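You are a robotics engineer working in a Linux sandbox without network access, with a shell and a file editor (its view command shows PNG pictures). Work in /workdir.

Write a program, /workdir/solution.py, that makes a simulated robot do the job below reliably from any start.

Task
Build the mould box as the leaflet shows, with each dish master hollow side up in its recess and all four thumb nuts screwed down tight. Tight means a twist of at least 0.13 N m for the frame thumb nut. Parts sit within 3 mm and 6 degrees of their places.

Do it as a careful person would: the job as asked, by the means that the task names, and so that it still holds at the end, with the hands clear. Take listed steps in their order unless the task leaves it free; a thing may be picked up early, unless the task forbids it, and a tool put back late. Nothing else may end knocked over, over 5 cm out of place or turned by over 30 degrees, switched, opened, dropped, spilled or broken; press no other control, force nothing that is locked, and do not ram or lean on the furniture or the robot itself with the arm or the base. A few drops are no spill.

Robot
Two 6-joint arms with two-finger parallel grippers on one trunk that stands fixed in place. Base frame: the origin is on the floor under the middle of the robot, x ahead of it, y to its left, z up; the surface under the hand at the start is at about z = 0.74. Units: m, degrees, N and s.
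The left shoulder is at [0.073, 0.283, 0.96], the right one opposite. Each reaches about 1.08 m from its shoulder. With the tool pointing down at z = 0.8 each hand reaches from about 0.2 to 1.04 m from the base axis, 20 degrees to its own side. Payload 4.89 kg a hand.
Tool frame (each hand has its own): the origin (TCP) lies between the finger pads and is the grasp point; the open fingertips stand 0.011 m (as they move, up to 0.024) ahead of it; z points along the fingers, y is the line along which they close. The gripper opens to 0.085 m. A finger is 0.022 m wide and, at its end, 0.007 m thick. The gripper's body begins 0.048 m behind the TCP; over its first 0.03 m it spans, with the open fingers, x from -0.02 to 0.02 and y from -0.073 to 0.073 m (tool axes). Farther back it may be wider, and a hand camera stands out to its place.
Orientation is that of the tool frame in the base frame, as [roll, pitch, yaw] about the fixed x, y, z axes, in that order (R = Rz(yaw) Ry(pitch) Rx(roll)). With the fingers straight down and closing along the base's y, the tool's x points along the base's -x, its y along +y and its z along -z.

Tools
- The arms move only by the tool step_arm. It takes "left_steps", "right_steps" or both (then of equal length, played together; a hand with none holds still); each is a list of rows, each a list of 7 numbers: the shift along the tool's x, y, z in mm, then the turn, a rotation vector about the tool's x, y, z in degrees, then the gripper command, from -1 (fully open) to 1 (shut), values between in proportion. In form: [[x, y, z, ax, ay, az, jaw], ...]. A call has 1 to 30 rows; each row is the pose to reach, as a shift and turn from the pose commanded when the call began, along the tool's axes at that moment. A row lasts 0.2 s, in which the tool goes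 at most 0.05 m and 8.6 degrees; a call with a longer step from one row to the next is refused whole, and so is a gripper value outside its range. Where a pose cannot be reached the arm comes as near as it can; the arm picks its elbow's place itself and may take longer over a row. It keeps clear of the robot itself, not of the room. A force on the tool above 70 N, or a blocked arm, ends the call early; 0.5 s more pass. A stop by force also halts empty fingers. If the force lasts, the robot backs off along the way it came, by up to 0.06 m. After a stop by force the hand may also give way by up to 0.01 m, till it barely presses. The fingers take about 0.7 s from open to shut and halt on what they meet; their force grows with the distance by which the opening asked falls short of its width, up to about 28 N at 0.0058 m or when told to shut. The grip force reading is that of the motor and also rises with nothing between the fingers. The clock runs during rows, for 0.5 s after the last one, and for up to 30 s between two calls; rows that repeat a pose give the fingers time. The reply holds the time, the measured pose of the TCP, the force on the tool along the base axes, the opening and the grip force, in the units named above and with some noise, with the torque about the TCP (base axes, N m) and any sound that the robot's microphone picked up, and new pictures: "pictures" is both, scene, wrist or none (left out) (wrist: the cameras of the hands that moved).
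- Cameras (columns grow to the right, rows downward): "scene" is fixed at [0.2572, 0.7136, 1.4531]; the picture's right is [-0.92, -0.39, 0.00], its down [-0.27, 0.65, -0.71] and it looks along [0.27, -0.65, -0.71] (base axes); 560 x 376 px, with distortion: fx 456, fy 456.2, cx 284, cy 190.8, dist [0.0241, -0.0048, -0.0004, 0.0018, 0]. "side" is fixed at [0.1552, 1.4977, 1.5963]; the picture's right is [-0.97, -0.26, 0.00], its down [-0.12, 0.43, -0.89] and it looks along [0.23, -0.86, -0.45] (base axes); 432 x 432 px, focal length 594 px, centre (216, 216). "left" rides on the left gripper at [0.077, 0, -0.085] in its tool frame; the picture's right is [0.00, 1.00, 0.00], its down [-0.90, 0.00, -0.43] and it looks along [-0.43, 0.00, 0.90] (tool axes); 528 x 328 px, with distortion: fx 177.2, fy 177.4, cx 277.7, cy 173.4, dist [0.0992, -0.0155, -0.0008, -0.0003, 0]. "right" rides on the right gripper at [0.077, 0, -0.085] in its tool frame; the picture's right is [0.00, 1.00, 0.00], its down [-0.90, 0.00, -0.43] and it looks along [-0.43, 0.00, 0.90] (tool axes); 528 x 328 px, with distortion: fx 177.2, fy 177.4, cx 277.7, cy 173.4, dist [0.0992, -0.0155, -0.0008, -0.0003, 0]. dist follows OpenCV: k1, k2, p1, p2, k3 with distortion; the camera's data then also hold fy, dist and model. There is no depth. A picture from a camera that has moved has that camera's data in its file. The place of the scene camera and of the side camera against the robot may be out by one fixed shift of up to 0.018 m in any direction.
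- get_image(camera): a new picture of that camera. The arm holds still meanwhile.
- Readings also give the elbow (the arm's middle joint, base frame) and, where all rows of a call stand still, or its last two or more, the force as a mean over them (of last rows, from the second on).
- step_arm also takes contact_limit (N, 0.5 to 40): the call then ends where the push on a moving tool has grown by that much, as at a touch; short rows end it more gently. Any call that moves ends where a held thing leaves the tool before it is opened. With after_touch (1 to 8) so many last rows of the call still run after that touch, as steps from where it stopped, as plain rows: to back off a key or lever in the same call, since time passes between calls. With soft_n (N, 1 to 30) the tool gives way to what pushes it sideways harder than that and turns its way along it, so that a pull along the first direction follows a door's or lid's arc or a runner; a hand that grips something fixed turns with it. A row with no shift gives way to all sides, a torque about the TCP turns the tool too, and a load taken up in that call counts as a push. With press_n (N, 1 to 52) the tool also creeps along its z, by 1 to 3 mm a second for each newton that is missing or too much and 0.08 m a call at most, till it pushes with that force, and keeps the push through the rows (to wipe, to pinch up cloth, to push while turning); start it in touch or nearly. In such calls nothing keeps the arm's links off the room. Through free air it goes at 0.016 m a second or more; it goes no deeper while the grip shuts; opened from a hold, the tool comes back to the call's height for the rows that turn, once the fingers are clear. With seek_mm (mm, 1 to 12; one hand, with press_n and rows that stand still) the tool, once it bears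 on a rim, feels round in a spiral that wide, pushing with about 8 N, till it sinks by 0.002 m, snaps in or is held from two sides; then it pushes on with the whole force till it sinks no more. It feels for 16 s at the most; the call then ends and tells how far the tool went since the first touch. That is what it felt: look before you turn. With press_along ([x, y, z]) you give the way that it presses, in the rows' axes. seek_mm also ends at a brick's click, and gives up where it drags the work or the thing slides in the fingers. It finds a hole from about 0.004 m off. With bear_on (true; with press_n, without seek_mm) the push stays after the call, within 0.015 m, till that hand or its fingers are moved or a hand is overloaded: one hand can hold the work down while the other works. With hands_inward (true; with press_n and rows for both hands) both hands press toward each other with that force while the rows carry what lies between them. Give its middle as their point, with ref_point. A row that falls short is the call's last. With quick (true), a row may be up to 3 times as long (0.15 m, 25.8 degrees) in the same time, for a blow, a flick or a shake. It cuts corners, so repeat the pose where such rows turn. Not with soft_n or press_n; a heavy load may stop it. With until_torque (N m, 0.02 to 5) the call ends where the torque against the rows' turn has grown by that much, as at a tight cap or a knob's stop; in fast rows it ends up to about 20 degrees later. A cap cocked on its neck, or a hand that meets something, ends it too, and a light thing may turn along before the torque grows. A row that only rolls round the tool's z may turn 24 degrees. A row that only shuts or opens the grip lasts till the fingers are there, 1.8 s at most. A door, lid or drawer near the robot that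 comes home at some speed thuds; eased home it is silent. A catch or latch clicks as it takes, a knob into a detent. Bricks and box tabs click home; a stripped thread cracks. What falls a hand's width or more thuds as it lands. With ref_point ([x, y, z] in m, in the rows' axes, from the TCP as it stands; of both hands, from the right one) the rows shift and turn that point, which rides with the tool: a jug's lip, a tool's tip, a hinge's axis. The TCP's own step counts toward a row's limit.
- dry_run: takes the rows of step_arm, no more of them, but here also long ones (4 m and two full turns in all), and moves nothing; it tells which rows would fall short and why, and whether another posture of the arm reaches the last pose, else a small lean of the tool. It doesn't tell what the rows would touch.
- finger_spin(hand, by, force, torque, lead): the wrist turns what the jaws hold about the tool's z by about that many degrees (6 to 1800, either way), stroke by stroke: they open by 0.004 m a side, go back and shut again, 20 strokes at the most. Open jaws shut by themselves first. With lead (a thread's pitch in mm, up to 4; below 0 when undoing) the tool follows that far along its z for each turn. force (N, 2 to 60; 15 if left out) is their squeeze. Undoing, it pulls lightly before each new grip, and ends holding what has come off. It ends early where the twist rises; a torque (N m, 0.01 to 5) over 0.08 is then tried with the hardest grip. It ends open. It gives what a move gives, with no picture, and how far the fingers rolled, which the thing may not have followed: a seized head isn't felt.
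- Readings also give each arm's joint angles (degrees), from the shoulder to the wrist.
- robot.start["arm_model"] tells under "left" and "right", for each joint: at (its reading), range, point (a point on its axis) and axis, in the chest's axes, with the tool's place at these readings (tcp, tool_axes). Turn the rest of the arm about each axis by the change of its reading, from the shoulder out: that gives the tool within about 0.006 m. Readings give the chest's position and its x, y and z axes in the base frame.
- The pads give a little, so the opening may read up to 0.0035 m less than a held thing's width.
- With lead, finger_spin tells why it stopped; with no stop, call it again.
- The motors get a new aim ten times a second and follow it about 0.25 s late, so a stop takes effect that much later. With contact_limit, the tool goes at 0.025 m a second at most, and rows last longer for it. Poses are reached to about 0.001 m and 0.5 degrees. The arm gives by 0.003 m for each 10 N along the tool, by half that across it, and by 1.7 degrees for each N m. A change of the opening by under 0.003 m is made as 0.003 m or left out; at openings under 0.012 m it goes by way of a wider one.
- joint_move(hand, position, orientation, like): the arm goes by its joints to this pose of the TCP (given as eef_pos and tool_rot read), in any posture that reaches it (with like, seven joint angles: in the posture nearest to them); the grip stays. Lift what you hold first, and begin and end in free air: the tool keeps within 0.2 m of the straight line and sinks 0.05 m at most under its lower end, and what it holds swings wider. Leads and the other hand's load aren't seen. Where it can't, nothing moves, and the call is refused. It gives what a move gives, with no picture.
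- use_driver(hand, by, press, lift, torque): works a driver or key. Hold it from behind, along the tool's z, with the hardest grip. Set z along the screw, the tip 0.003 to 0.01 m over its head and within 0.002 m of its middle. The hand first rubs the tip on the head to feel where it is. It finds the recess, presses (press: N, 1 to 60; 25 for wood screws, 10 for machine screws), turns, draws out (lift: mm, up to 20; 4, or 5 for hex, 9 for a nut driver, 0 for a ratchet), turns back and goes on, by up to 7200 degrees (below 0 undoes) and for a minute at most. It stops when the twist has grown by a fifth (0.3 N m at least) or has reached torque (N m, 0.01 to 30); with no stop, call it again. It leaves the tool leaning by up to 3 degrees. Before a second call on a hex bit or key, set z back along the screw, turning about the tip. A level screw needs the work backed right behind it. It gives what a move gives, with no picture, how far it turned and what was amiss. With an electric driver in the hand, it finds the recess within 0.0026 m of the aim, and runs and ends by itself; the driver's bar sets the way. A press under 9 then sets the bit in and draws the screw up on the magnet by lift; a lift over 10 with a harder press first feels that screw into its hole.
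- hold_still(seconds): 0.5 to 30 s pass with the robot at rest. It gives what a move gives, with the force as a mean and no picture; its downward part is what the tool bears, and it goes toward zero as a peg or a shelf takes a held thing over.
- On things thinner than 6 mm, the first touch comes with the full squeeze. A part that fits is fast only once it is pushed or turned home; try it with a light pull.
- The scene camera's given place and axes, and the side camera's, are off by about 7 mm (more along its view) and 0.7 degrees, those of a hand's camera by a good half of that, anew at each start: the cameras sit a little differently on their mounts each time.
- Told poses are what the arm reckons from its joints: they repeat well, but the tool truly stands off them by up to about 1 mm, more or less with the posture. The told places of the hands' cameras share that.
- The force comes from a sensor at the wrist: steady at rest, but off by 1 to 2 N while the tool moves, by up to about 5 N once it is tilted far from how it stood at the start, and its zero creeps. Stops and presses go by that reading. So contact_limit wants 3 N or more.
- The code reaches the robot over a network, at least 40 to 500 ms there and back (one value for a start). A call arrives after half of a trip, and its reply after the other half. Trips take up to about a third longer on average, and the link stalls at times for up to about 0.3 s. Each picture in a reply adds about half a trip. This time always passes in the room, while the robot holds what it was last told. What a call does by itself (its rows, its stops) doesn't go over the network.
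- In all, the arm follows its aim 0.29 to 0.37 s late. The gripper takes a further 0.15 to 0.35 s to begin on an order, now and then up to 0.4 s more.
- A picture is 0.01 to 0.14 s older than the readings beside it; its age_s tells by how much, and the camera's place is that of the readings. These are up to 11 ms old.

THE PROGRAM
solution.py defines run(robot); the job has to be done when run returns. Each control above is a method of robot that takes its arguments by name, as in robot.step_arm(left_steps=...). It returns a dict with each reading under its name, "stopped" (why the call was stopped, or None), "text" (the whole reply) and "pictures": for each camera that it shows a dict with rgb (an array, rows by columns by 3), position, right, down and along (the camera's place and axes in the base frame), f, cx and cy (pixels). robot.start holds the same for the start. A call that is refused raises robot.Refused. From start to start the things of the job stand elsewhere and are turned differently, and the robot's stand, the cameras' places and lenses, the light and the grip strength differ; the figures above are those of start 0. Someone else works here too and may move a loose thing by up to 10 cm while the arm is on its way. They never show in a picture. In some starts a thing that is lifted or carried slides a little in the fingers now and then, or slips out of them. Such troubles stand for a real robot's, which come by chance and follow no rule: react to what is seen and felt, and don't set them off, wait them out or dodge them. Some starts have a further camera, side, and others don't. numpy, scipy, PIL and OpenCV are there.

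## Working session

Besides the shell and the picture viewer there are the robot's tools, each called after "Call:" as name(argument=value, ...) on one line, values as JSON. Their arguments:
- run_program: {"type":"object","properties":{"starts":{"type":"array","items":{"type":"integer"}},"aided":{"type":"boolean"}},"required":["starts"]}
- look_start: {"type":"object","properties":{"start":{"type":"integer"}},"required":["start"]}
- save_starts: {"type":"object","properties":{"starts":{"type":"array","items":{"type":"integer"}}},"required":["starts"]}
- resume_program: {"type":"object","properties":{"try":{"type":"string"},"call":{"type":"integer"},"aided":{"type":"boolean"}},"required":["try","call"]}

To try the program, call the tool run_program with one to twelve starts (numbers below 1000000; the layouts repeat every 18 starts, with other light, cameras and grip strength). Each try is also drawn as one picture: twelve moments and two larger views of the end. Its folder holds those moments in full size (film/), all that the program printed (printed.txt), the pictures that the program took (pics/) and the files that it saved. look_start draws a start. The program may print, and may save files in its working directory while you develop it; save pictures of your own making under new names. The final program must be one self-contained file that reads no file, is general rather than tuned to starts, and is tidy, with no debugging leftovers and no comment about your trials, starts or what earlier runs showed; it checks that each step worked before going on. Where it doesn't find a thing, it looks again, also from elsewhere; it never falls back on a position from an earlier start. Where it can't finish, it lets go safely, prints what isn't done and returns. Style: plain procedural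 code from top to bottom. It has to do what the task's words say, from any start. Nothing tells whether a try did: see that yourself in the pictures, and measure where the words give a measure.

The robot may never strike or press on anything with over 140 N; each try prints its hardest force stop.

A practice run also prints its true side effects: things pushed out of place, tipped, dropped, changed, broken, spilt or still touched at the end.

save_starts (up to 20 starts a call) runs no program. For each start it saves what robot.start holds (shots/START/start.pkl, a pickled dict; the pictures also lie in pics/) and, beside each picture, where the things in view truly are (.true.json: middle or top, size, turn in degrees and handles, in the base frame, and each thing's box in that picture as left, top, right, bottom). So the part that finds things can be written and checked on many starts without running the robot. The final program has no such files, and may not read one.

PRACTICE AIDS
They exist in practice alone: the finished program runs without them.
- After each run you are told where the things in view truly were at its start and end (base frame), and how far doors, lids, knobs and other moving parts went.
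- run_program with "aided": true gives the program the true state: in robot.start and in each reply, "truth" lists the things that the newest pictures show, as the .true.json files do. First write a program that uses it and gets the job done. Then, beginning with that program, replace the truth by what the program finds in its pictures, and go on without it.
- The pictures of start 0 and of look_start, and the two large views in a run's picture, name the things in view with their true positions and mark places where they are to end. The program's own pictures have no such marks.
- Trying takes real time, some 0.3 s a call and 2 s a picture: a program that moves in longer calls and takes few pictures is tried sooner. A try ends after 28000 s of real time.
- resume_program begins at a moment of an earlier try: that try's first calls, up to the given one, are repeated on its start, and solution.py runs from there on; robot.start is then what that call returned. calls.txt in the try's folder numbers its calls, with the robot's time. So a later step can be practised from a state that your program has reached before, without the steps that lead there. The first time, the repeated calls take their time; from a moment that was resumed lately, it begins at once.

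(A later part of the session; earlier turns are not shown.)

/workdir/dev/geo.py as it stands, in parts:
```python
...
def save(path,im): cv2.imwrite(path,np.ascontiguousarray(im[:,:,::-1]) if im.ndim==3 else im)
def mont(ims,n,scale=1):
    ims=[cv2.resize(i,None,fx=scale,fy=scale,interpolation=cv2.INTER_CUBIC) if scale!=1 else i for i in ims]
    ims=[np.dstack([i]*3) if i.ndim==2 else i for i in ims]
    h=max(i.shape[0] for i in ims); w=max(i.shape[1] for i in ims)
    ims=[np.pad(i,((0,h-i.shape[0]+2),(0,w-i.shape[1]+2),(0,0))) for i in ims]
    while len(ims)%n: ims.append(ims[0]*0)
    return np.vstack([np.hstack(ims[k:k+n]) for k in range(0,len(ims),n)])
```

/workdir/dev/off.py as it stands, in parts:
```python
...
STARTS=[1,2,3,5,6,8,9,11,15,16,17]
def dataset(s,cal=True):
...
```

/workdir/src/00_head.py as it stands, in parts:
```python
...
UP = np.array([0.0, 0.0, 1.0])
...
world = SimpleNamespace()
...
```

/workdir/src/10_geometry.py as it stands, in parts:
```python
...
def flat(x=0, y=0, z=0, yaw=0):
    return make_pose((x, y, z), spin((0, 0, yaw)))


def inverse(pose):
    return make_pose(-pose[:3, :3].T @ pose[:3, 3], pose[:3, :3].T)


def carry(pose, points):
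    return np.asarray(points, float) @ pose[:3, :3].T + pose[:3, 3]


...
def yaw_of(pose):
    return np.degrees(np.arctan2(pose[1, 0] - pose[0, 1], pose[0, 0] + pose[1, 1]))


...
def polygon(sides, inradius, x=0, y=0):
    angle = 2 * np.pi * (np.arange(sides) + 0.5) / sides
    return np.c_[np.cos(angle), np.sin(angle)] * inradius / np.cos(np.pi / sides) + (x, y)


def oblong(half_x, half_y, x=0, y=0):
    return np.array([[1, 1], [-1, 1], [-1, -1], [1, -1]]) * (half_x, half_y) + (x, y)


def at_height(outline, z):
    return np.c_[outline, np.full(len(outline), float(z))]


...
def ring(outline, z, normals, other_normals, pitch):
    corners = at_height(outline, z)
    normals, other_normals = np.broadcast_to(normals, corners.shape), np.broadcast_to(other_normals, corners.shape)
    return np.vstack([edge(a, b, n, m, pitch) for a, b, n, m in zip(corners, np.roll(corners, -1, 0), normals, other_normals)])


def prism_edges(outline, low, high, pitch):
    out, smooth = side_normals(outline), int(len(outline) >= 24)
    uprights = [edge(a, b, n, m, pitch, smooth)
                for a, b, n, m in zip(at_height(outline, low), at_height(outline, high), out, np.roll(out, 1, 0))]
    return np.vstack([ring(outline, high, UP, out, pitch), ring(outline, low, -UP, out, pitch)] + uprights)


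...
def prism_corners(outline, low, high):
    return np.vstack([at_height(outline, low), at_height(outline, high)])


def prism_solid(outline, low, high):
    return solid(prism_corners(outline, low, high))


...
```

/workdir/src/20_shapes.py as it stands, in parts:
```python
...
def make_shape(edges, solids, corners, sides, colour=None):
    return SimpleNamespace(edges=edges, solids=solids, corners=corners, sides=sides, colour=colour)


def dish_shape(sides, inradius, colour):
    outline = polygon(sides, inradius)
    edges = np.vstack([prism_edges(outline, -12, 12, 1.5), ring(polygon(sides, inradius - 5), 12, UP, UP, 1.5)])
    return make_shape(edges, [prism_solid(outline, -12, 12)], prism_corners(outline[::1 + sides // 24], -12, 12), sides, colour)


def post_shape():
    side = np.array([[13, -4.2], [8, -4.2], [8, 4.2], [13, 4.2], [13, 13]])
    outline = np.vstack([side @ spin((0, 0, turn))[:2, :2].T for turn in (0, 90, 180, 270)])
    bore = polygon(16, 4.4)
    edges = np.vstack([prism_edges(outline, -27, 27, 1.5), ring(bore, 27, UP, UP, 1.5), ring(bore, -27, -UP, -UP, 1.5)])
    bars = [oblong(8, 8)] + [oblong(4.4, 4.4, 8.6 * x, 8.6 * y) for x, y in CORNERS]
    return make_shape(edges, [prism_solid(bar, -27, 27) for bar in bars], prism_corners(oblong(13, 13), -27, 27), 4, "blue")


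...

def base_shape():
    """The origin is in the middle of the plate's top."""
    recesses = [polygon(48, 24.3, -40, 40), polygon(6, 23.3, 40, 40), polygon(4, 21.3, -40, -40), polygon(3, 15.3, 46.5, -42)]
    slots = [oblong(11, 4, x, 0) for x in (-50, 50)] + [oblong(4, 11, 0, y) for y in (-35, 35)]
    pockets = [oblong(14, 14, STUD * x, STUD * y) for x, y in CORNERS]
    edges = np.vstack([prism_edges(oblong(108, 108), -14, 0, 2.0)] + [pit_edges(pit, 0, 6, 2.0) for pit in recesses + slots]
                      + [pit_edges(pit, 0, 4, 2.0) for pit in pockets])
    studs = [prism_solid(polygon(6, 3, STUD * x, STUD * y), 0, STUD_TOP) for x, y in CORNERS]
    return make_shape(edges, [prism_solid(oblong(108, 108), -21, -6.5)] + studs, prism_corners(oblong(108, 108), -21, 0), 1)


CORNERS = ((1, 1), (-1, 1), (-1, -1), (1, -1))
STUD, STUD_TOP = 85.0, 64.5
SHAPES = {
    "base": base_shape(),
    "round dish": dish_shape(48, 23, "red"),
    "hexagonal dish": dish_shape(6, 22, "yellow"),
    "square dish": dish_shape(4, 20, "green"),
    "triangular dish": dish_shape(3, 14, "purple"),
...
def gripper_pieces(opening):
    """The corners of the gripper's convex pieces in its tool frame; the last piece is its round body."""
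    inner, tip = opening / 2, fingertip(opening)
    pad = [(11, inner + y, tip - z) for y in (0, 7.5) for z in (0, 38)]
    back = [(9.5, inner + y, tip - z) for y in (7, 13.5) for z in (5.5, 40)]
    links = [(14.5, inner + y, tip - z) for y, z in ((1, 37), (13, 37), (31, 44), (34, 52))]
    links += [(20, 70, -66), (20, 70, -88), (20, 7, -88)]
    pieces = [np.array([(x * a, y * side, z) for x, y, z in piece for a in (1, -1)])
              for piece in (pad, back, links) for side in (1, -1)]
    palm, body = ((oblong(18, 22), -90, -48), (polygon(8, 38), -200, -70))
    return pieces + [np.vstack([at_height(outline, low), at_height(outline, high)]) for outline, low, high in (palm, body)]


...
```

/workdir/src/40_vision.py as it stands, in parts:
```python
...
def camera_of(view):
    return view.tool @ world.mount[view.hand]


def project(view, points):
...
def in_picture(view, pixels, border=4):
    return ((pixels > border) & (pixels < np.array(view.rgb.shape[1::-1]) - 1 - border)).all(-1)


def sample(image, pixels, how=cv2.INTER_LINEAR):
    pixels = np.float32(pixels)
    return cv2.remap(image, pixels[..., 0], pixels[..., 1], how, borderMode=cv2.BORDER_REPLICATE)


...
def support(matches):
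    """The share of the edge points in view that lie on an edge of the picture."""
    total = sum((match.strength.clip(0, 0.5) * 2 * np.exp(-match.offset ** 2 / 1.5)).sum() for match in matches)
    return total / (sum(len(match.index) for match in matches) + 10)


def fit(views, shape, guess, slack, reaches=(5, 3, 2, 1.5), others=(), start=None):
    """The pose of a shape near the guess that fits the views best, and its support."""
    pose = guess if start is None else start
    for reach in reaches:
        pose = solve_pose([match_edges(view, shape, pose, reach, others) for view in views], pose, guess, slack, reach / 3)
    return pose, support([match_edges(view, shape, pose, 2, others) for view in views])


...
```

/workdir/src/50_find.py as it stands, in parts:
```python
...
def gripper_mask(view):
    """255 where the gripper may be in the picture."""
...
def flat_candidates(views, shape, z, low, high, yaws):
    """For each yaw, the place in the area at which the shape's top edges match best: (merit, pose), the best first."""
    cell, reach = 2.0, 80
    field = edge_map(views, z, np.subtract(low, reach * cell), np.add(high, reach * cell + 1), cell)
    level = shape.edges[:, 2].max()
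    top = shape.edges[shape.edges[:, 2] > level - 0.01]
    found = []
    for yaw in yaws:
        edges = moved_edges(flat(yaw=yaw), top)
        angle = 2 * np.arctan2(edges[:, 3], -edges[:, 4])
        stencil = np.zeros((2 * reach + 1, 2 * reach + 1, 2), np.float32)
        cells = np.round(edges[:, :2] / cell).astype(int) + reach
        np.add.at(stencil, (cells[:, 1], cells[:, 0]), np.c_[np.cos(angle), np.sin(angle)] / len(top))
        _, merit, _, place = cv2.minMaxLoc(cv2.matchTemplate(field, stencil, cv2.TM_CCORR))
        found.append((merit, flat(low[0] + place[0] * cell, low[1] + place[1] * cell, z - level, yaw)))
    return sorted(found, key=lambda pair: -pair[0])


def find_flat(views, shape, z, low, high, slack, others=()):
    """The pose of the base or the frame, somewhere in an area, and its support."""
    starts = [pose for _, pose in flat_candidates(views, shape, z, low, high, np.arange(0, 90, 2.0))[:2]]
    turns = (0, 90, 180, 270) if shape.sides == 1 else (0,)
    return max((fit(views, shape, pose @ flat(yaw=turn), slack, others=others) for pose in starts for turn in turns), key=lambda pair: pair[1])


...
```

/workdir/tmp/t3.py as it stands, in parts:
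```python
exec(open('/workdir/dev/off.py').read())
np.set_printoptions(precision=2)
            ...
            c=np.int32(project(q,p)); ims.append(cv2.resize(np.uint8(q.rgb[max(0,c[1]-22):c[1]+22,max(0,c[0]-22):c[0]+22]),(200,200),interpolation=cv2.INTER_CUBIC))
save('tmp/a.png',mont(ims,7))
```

```bash
cd /workdir && cat > tmp/a.py <<'E'
exec(open('dev/off.py').read())
def mosaic(V,pose,z,xs,ys):
    X,Y=np.meshgrid(xs,ys,indexing='ij'); P=carry(pose,np.dstack([X,Y,0*X])); P[...,2]=z
    best=np.full(X.shape,1e9); im=np.zeros(X.shape+(3,),np.uint8)
    for v in V:
        px=project(v,P); ok=in_picture(v,px)&(sample(gripper_mask(v),px)==0)
        e=camera_of(v)[:3,3]; d=np.linalg.norm((P-e)[...,:2],axis=2)+.3*e[2]
        k=ok&(d<best); best[k]=d[k]; im[k]=sample(v.rgb,px)[k]
    return im
ims=[]
for s in (1,8,15,17):
    V,T=dataset(s)
    W=[t for t in T if 'wall' in t['name'] or 'divider' in t['name']]; C=np.array([t['centre'] for t in W])*1000; C=C[np.argsort(C[:,0])]
    d=C[-1]-C[0]; R=flat(*C.mean(0)[:2],0,np.degrees(np.arctan2(d[1],d[0])))
    f=[t for t in T if 'frame' in t['name']][0]
    print(s,len(W),R[:2,3],yaw_of(R),carry(inverse(R),1000*np.array(f['centre'])),carry(inverse(R),world.base[:3,3]))
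    im=mosaic([v for v in V if v.tag in('survey','base')],R,749,np.arange(350,-300,-1.25),np.arange(800,-200,-1.25))
    for x in range(-300,350,100): cv2.line(im,(0,int((350-x)/1.25)),(12,int((350-x)/1.25)),(255,0,0)); cv2.putText(im,str(x),(14,int((350-x)/1.25)+4),0,.35,(255,0,0))
    for y in range(-100,800,100): cv2.line(im,(int((800-y)/1.25),0),(int((800-y)/1.25),12),(255,0,0)); cv2.putText(im,str(y),(int((800-y)/1.25)-8,22),0,.35,(255,0,0))
    ims.append(im)
save('tmp/a.png',mont(ims,2))
E
python3 tmp/a.py
```

```text
Traceback (most recent call last):
  File "/workdir/tmp/a.py", line 16, in <module>
    print(s,len(W),R[:2,3],yaw_of(R),carry(inverse(R),1000*np.array(f['centre'])),carry(inverse(R),world.base[:3,3]))
                                                                                                   ~~~~~~~~~~^^^^^^
TypeError: list indices must be integers or slices, not tuple
```

View /workdir/tmp/a.png

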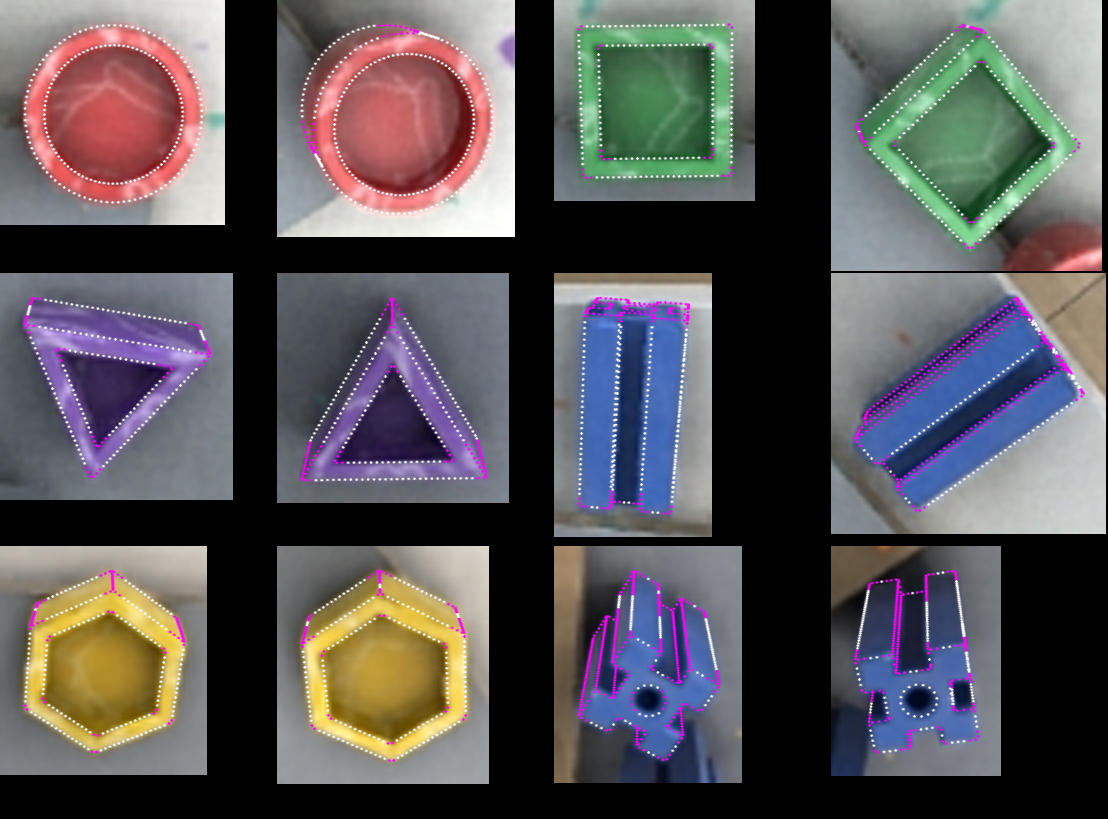

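```bash
cd /workdir && sed -i 's/world.base\[:3,3\]/world.base[0][:3,3]/' tmp/a.py && python3 tmp/a.py
```

```text
1 6 [ 628.  -379.5] -1.1017061152063747 [ 58.3 554.7 765. ] [ 86.6 229.5 769.9]
8 6 [ 608.3 -310.5] -4.195649691780615 [ 61.3 554.5 765. ] [ 51.9 285.  769.7]
15 6 [ 673. -311.] -1.3219756595369825 [ 60.2 554.5 765. ] [ 48.  259.1 769.3]
17 6 [ 422. -215.] 0.4407280727610142 [ 59.3 554.6 765. ] [ 98.2 318.4 768. ]
```

View /workdir/tmp/a.png

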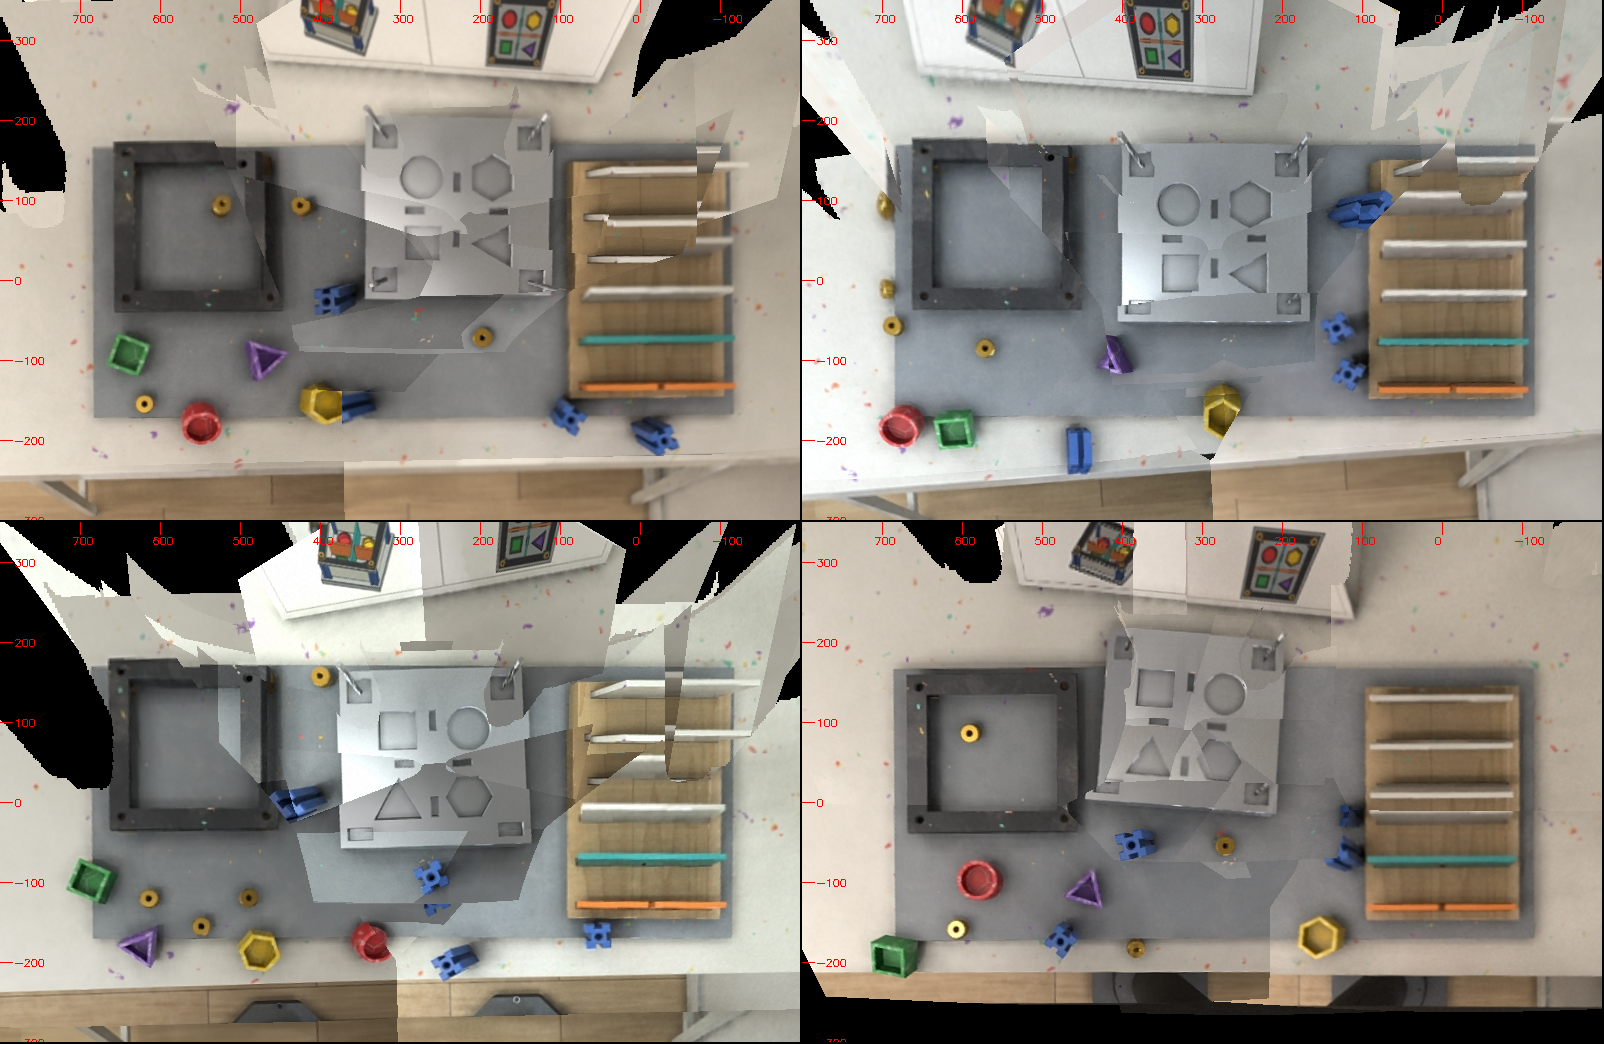

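```bash
cd /workdir && cat > tmp/a.py <<'E'
exec(open('dev/off.py').read())
ims=[]
for s in (8,17):
    V,T=dataset(s)
    W=[t for t in T if 'wall' in t['name'] or 'divider' in t['name']]; C=np.array([t['centre'] for t in W])*1000; C=C[np.argsort(C[:,0])]
    d=C[-1]-C[0]; R=flat(*C.mean(0)[:2],0,np.degrees(np.arctan2(d[1],d[0])))
    for v in [v for v in V if v.tag=='rack'][:1]:
        X,Y=np.meshgrid(np.arange(170,-170,-.5),np.arange(120,-120,-.5),indexing='ij'); P=carry(R,np.dstack([X,Y,0*X+761]))
        im=np.uint8(sample(v.rgb,project(v,P),cv2.INTER_CUBIC).clip(0,255))
        for x in range(-160,170,10): cv2.line(im,(0,(170-x)*2),(6+6*(x%50==0),(170-x)*2),(255,0,0))
        for y in range(-110,120,10): cv2.line(im,((120-y)*2,0),((120-y)*2,6+6*(y%50==0)),(255,0,0))
        ims.append(im)
    v=[v for v in V if v.tag=='base'][-4]
    px=project(v,carry(R,[0,0,770])); print(px)
ims.append(cv2.resize(np.uint8([v for v in V if v.tag=='rack'][1].rgb[:,140:380]),None,fx=2,fy=2,interpolation=cv2.INTER_CUBIC))
save('tmp/a.png',mont(ims,3))
E
python3 tmp/a.py
```

```text
[186.7 311.8]
[167.  333.5]
```

View /workdir/tmp/a.png

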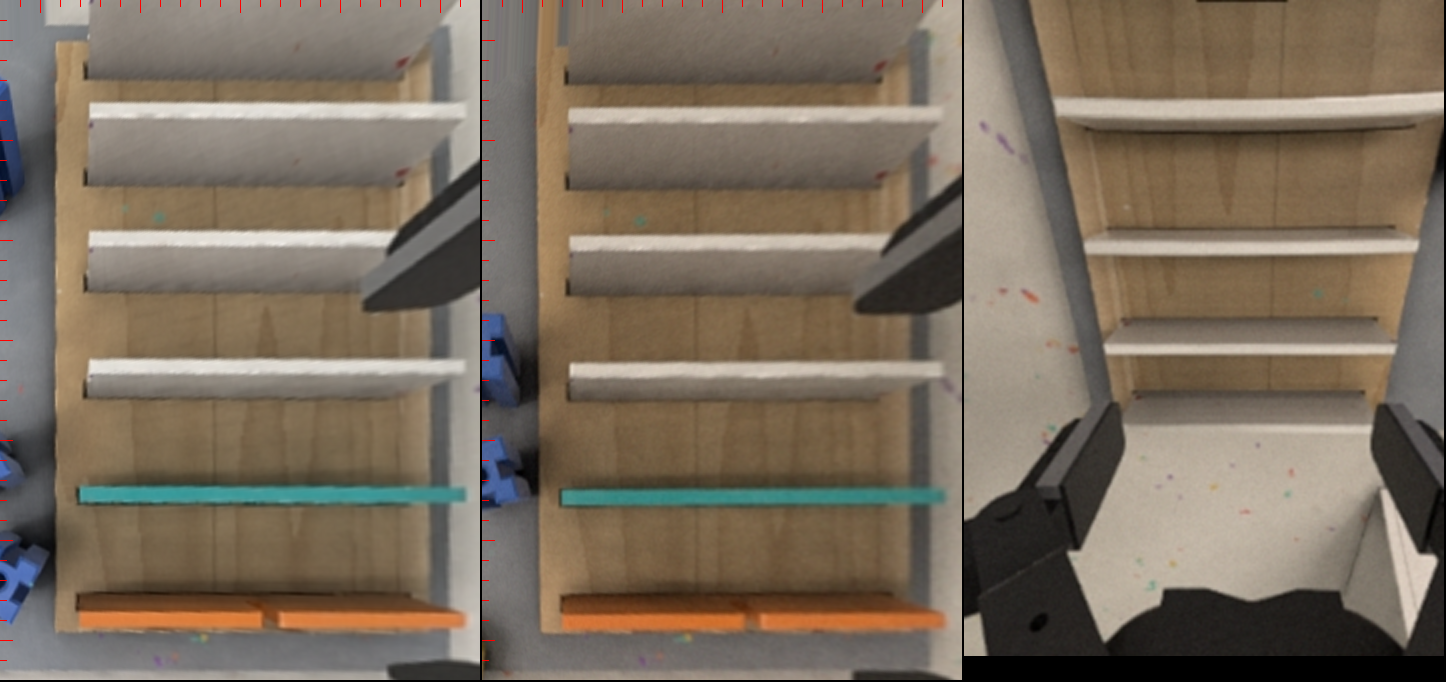

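```bash
cd /workdir && python3 - <<'E'
p='/workdir/src/20_shapes.py'; s=open(p).read()
s=s.replace('''    edges = np.vstack([prism_edges(outline, -12, 12, 1.5), ring(polygon(sides, inradius - 5), 12, UP, UP, 1.5)])''','''    edges = np.vstack([prism_edges(polygon(sides, inradius - 0.15), -12, 12, 1.5), ring(polygon(sides, inradius - 5), 12, UP, UP, 1.5)])''')
s=s.replace("side = np.array([[13, -4.2], [8, -4.2], [8, 4.2], [13, 4.2], [13, 13]])","side = np.array([[12.8, -4.1], [8.1, -4.1], [8.1, 4.1], [12.8, 4.1], [12.8, 12.8]])").replace("bore = polygon(16, 4.4)","bore = polygon(16, 3.85)")
s=s.replace('''def base_shape():''','''def board_shape(half_x, half_y, thickness):
    """The origin is in the middle of its top."""
    outline = oblong(half_x, half_y)
    return make_shape(ring(outline, 0, UP, UP, 4.0), [prism_solid(outline, -thickness, 0)], prism_corners(outline, -thickness, 0), 2)


def base_shape():''')
s=s.replace('''    "base": base_shape(),''','''    "mat": board_shape(170, 400, 9),
    "rack": board_shape(147, 93.5, 13),
    "base": base_shape(),''')
s=s.replace('''    studs = [prism_solid(polygon(6, 3, STUD * x, STUD * y), 0, STUD_TOP) for x, y in CORNERS]
    return make_shape(edges, ''','''    rods = [prism_edges(polygon(24, 2.9, STUD * x, STUD * y), 0, STUD_TOP, 2.0) for x, y in CORNERS]
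    studs = [prism_solid(polygon(6, 2.6, STUD * x, STUD * y), 0, STUD_TOP) for x, y in CORNERS]
    return make_shape(np.vstack([edges] + [rod[rod[:, 12] > 0] for rod in rods]), ''')
s=s.replace('''    palm, body = ((oblong(18, 22), -90, -48), (polygon(8, 38), -200, -70))
    return pieces + [np.vstack([at_height(outline, low), at_height(outline, high)]) for outline, low, high in (palm, body)]''','''    return pieces + [prism_corners(oblong(18, 22), -90, -48), prism_corners(polygon(8, 38), -200, -70)]''')
open(p,'w').write(s)
p='/workdir/src/50_find.py'; s=open(p).read()
s=s.replace('''    cell, reach = 2.0, 80
''','''    reach = 80
    cell = max(2.0, np.linalg.norm(shape.corners[:, :2], axis=1).max() / (reach - 1))
''')
s=s.replace('''    level = shape.edges[:, 2].max()
    top = shape.edges[shape.edges[:, 2] > level - 0.01]
''','''    level = shape.corners[:, 2].max()
    top = shape.edges[(abs(shape.edges[:, 2] - level) < 0.01) & (abs(shape.edges[:, 5]) < 0.5)]
''')
s=s.replace('''def find_flat(views, shape, z, low, high, slack, others=()):
    """The pose of the base or the frame, somewhere in an area, and its support."""
    starts = [pose for _, pose in flat_candidates(views, shape, z, low, high, np.arange(0, 90, 2.0))[:2]]''','''def find_flat(views, shape, z, slack, others=(), low=(250, -600), high=(900, 600)):
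    """The pose of a level thing whose top is at a known height, somewhere in an area, and its support."""
    yaws = np.arange(-90, 90, 1.5) if shape.sides == 2 else np.arange(-45, 45, 1.5)
    starts = [pose for _, pose in flat_candidates(views, shape, z, low, high, yaws)[:2]]''')
s=s.replace("fit(views, shape, pose @ flat(yaw=turn), slack, others=others)","fit(views, shape, pose @ flat(yaw=turn), slack, (7, 5, 3, 2, 1.5), others)")
open(p,'w').write(s)
E
cat > tmp/a.py <<'E'
exec(open('dev/off.py').read())
for s in STARTS:
    V,T=dataset(s)
    W=[t for t in T if 'wall' in t['name'] or 'divider' in t['name']]; C=np.array([t['centre'] for t in W])*1000; C=C[np.argsort(C[:,0])]
    d=C[-1]-C[0]; R=flat(*C.mean(0)[:2],0,np.degrees(np.arctan2(d[1],d[0])))
    S=[v for v in V if v.tag=='survey']; t0=time.time()
    out=[s]
    for k,z in (('mat',749),('rack',762),('frame',769)):
        p,b=find_flat(S,SHAPES[k],z,(8,8,.3,.05,.05,2))
        q=inverse(R)@p; out+=[k,q[:3,3],'%.1f %.2f'%(yaw_of(q),b)]
    print(*out,'%.1fs'%(time.time()-t0))
E
python3 tmp/a.py
```

```text
1 mat [ -3.1 284.9 748.6] 0.7 0.61 rack [-365.2  139.8  762.1] -88.5 0.55 frame [ 54.9 555.5 766. ] 0.2 0.67 3.9s
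2 mat [ -2.4 285.1 748.9] -0.1 0.68 rack [  0.9  -1.6 762.2] -0.1 0.69 frame [ 59.6 554.8 765.3] 0.1 0.83 3.8s
3 mat [ -5.1 284.8 749.3] -0.0 0.65 rack [  1.8  -0.8 762.4] 0.3 0.63 frame [ 58.8 555.5 765.1] 0.2 0.83 3.8s
5 mat [  0.6 285.1 749.3] -0.2 0.74 rack [ 74.5 304.7 761.7] -86.3 0.53 frame [ 60.3 555.5 764.9] 0.1 0.79 4.0s
6 mat [ -0.6 283.5 748.9] 0.2 0.66 rack [ 21.4  -0.8 762.4] 0.4 0.64 frame [ 58.3 554.4 764.2] 0.1 0.76 3.7s
8 mat [  0.3 284.5 748.9] -0.1 0.75 rack [ 15.3  -1.4 761.8] -0.0 0.75 frame [ 59.3 554.7 766.2] 0.1 0.81 3.7s
9 mat [ -0.2 284.6 749.5] -0.2 0.62 rack [ 13.4  -1.5 762. ] 0.1 0.73 frame [ 59.9 555.1 764.5] 0.2 0.79 3.8s
11 mat [ -0.1 284.3 749.3] -0.2 0.68 rack [ 16.2 -13.3 761.9] -0.2 0.61 frame [ 59.4 555.4 764.8] -0.1 0.79 3.8s
15 mat [  1.2 284.8 749.2] -0.2 0.69 rack [ 15.2  -0.5 761.3] 0.2 0.69 frame [ 60.6 555.9 764. ] 0.2 0.79 3.7s
16 mat [ -3.4 285.  748.8] 0.1 0.68 rack [  8.5  -0.9 761.4] 0.0 0.68 frame [ 57.6 555.  765.2] 0.1 0.79 3.6s
17 mat [ -1.8 285.2 749.2] 0.1 0.68 rack [ 18.9  -1.8 762.5] 0.3 0.64 frame [ 57.9 555.7 765.2] 0.5 0.87 3.6s
```

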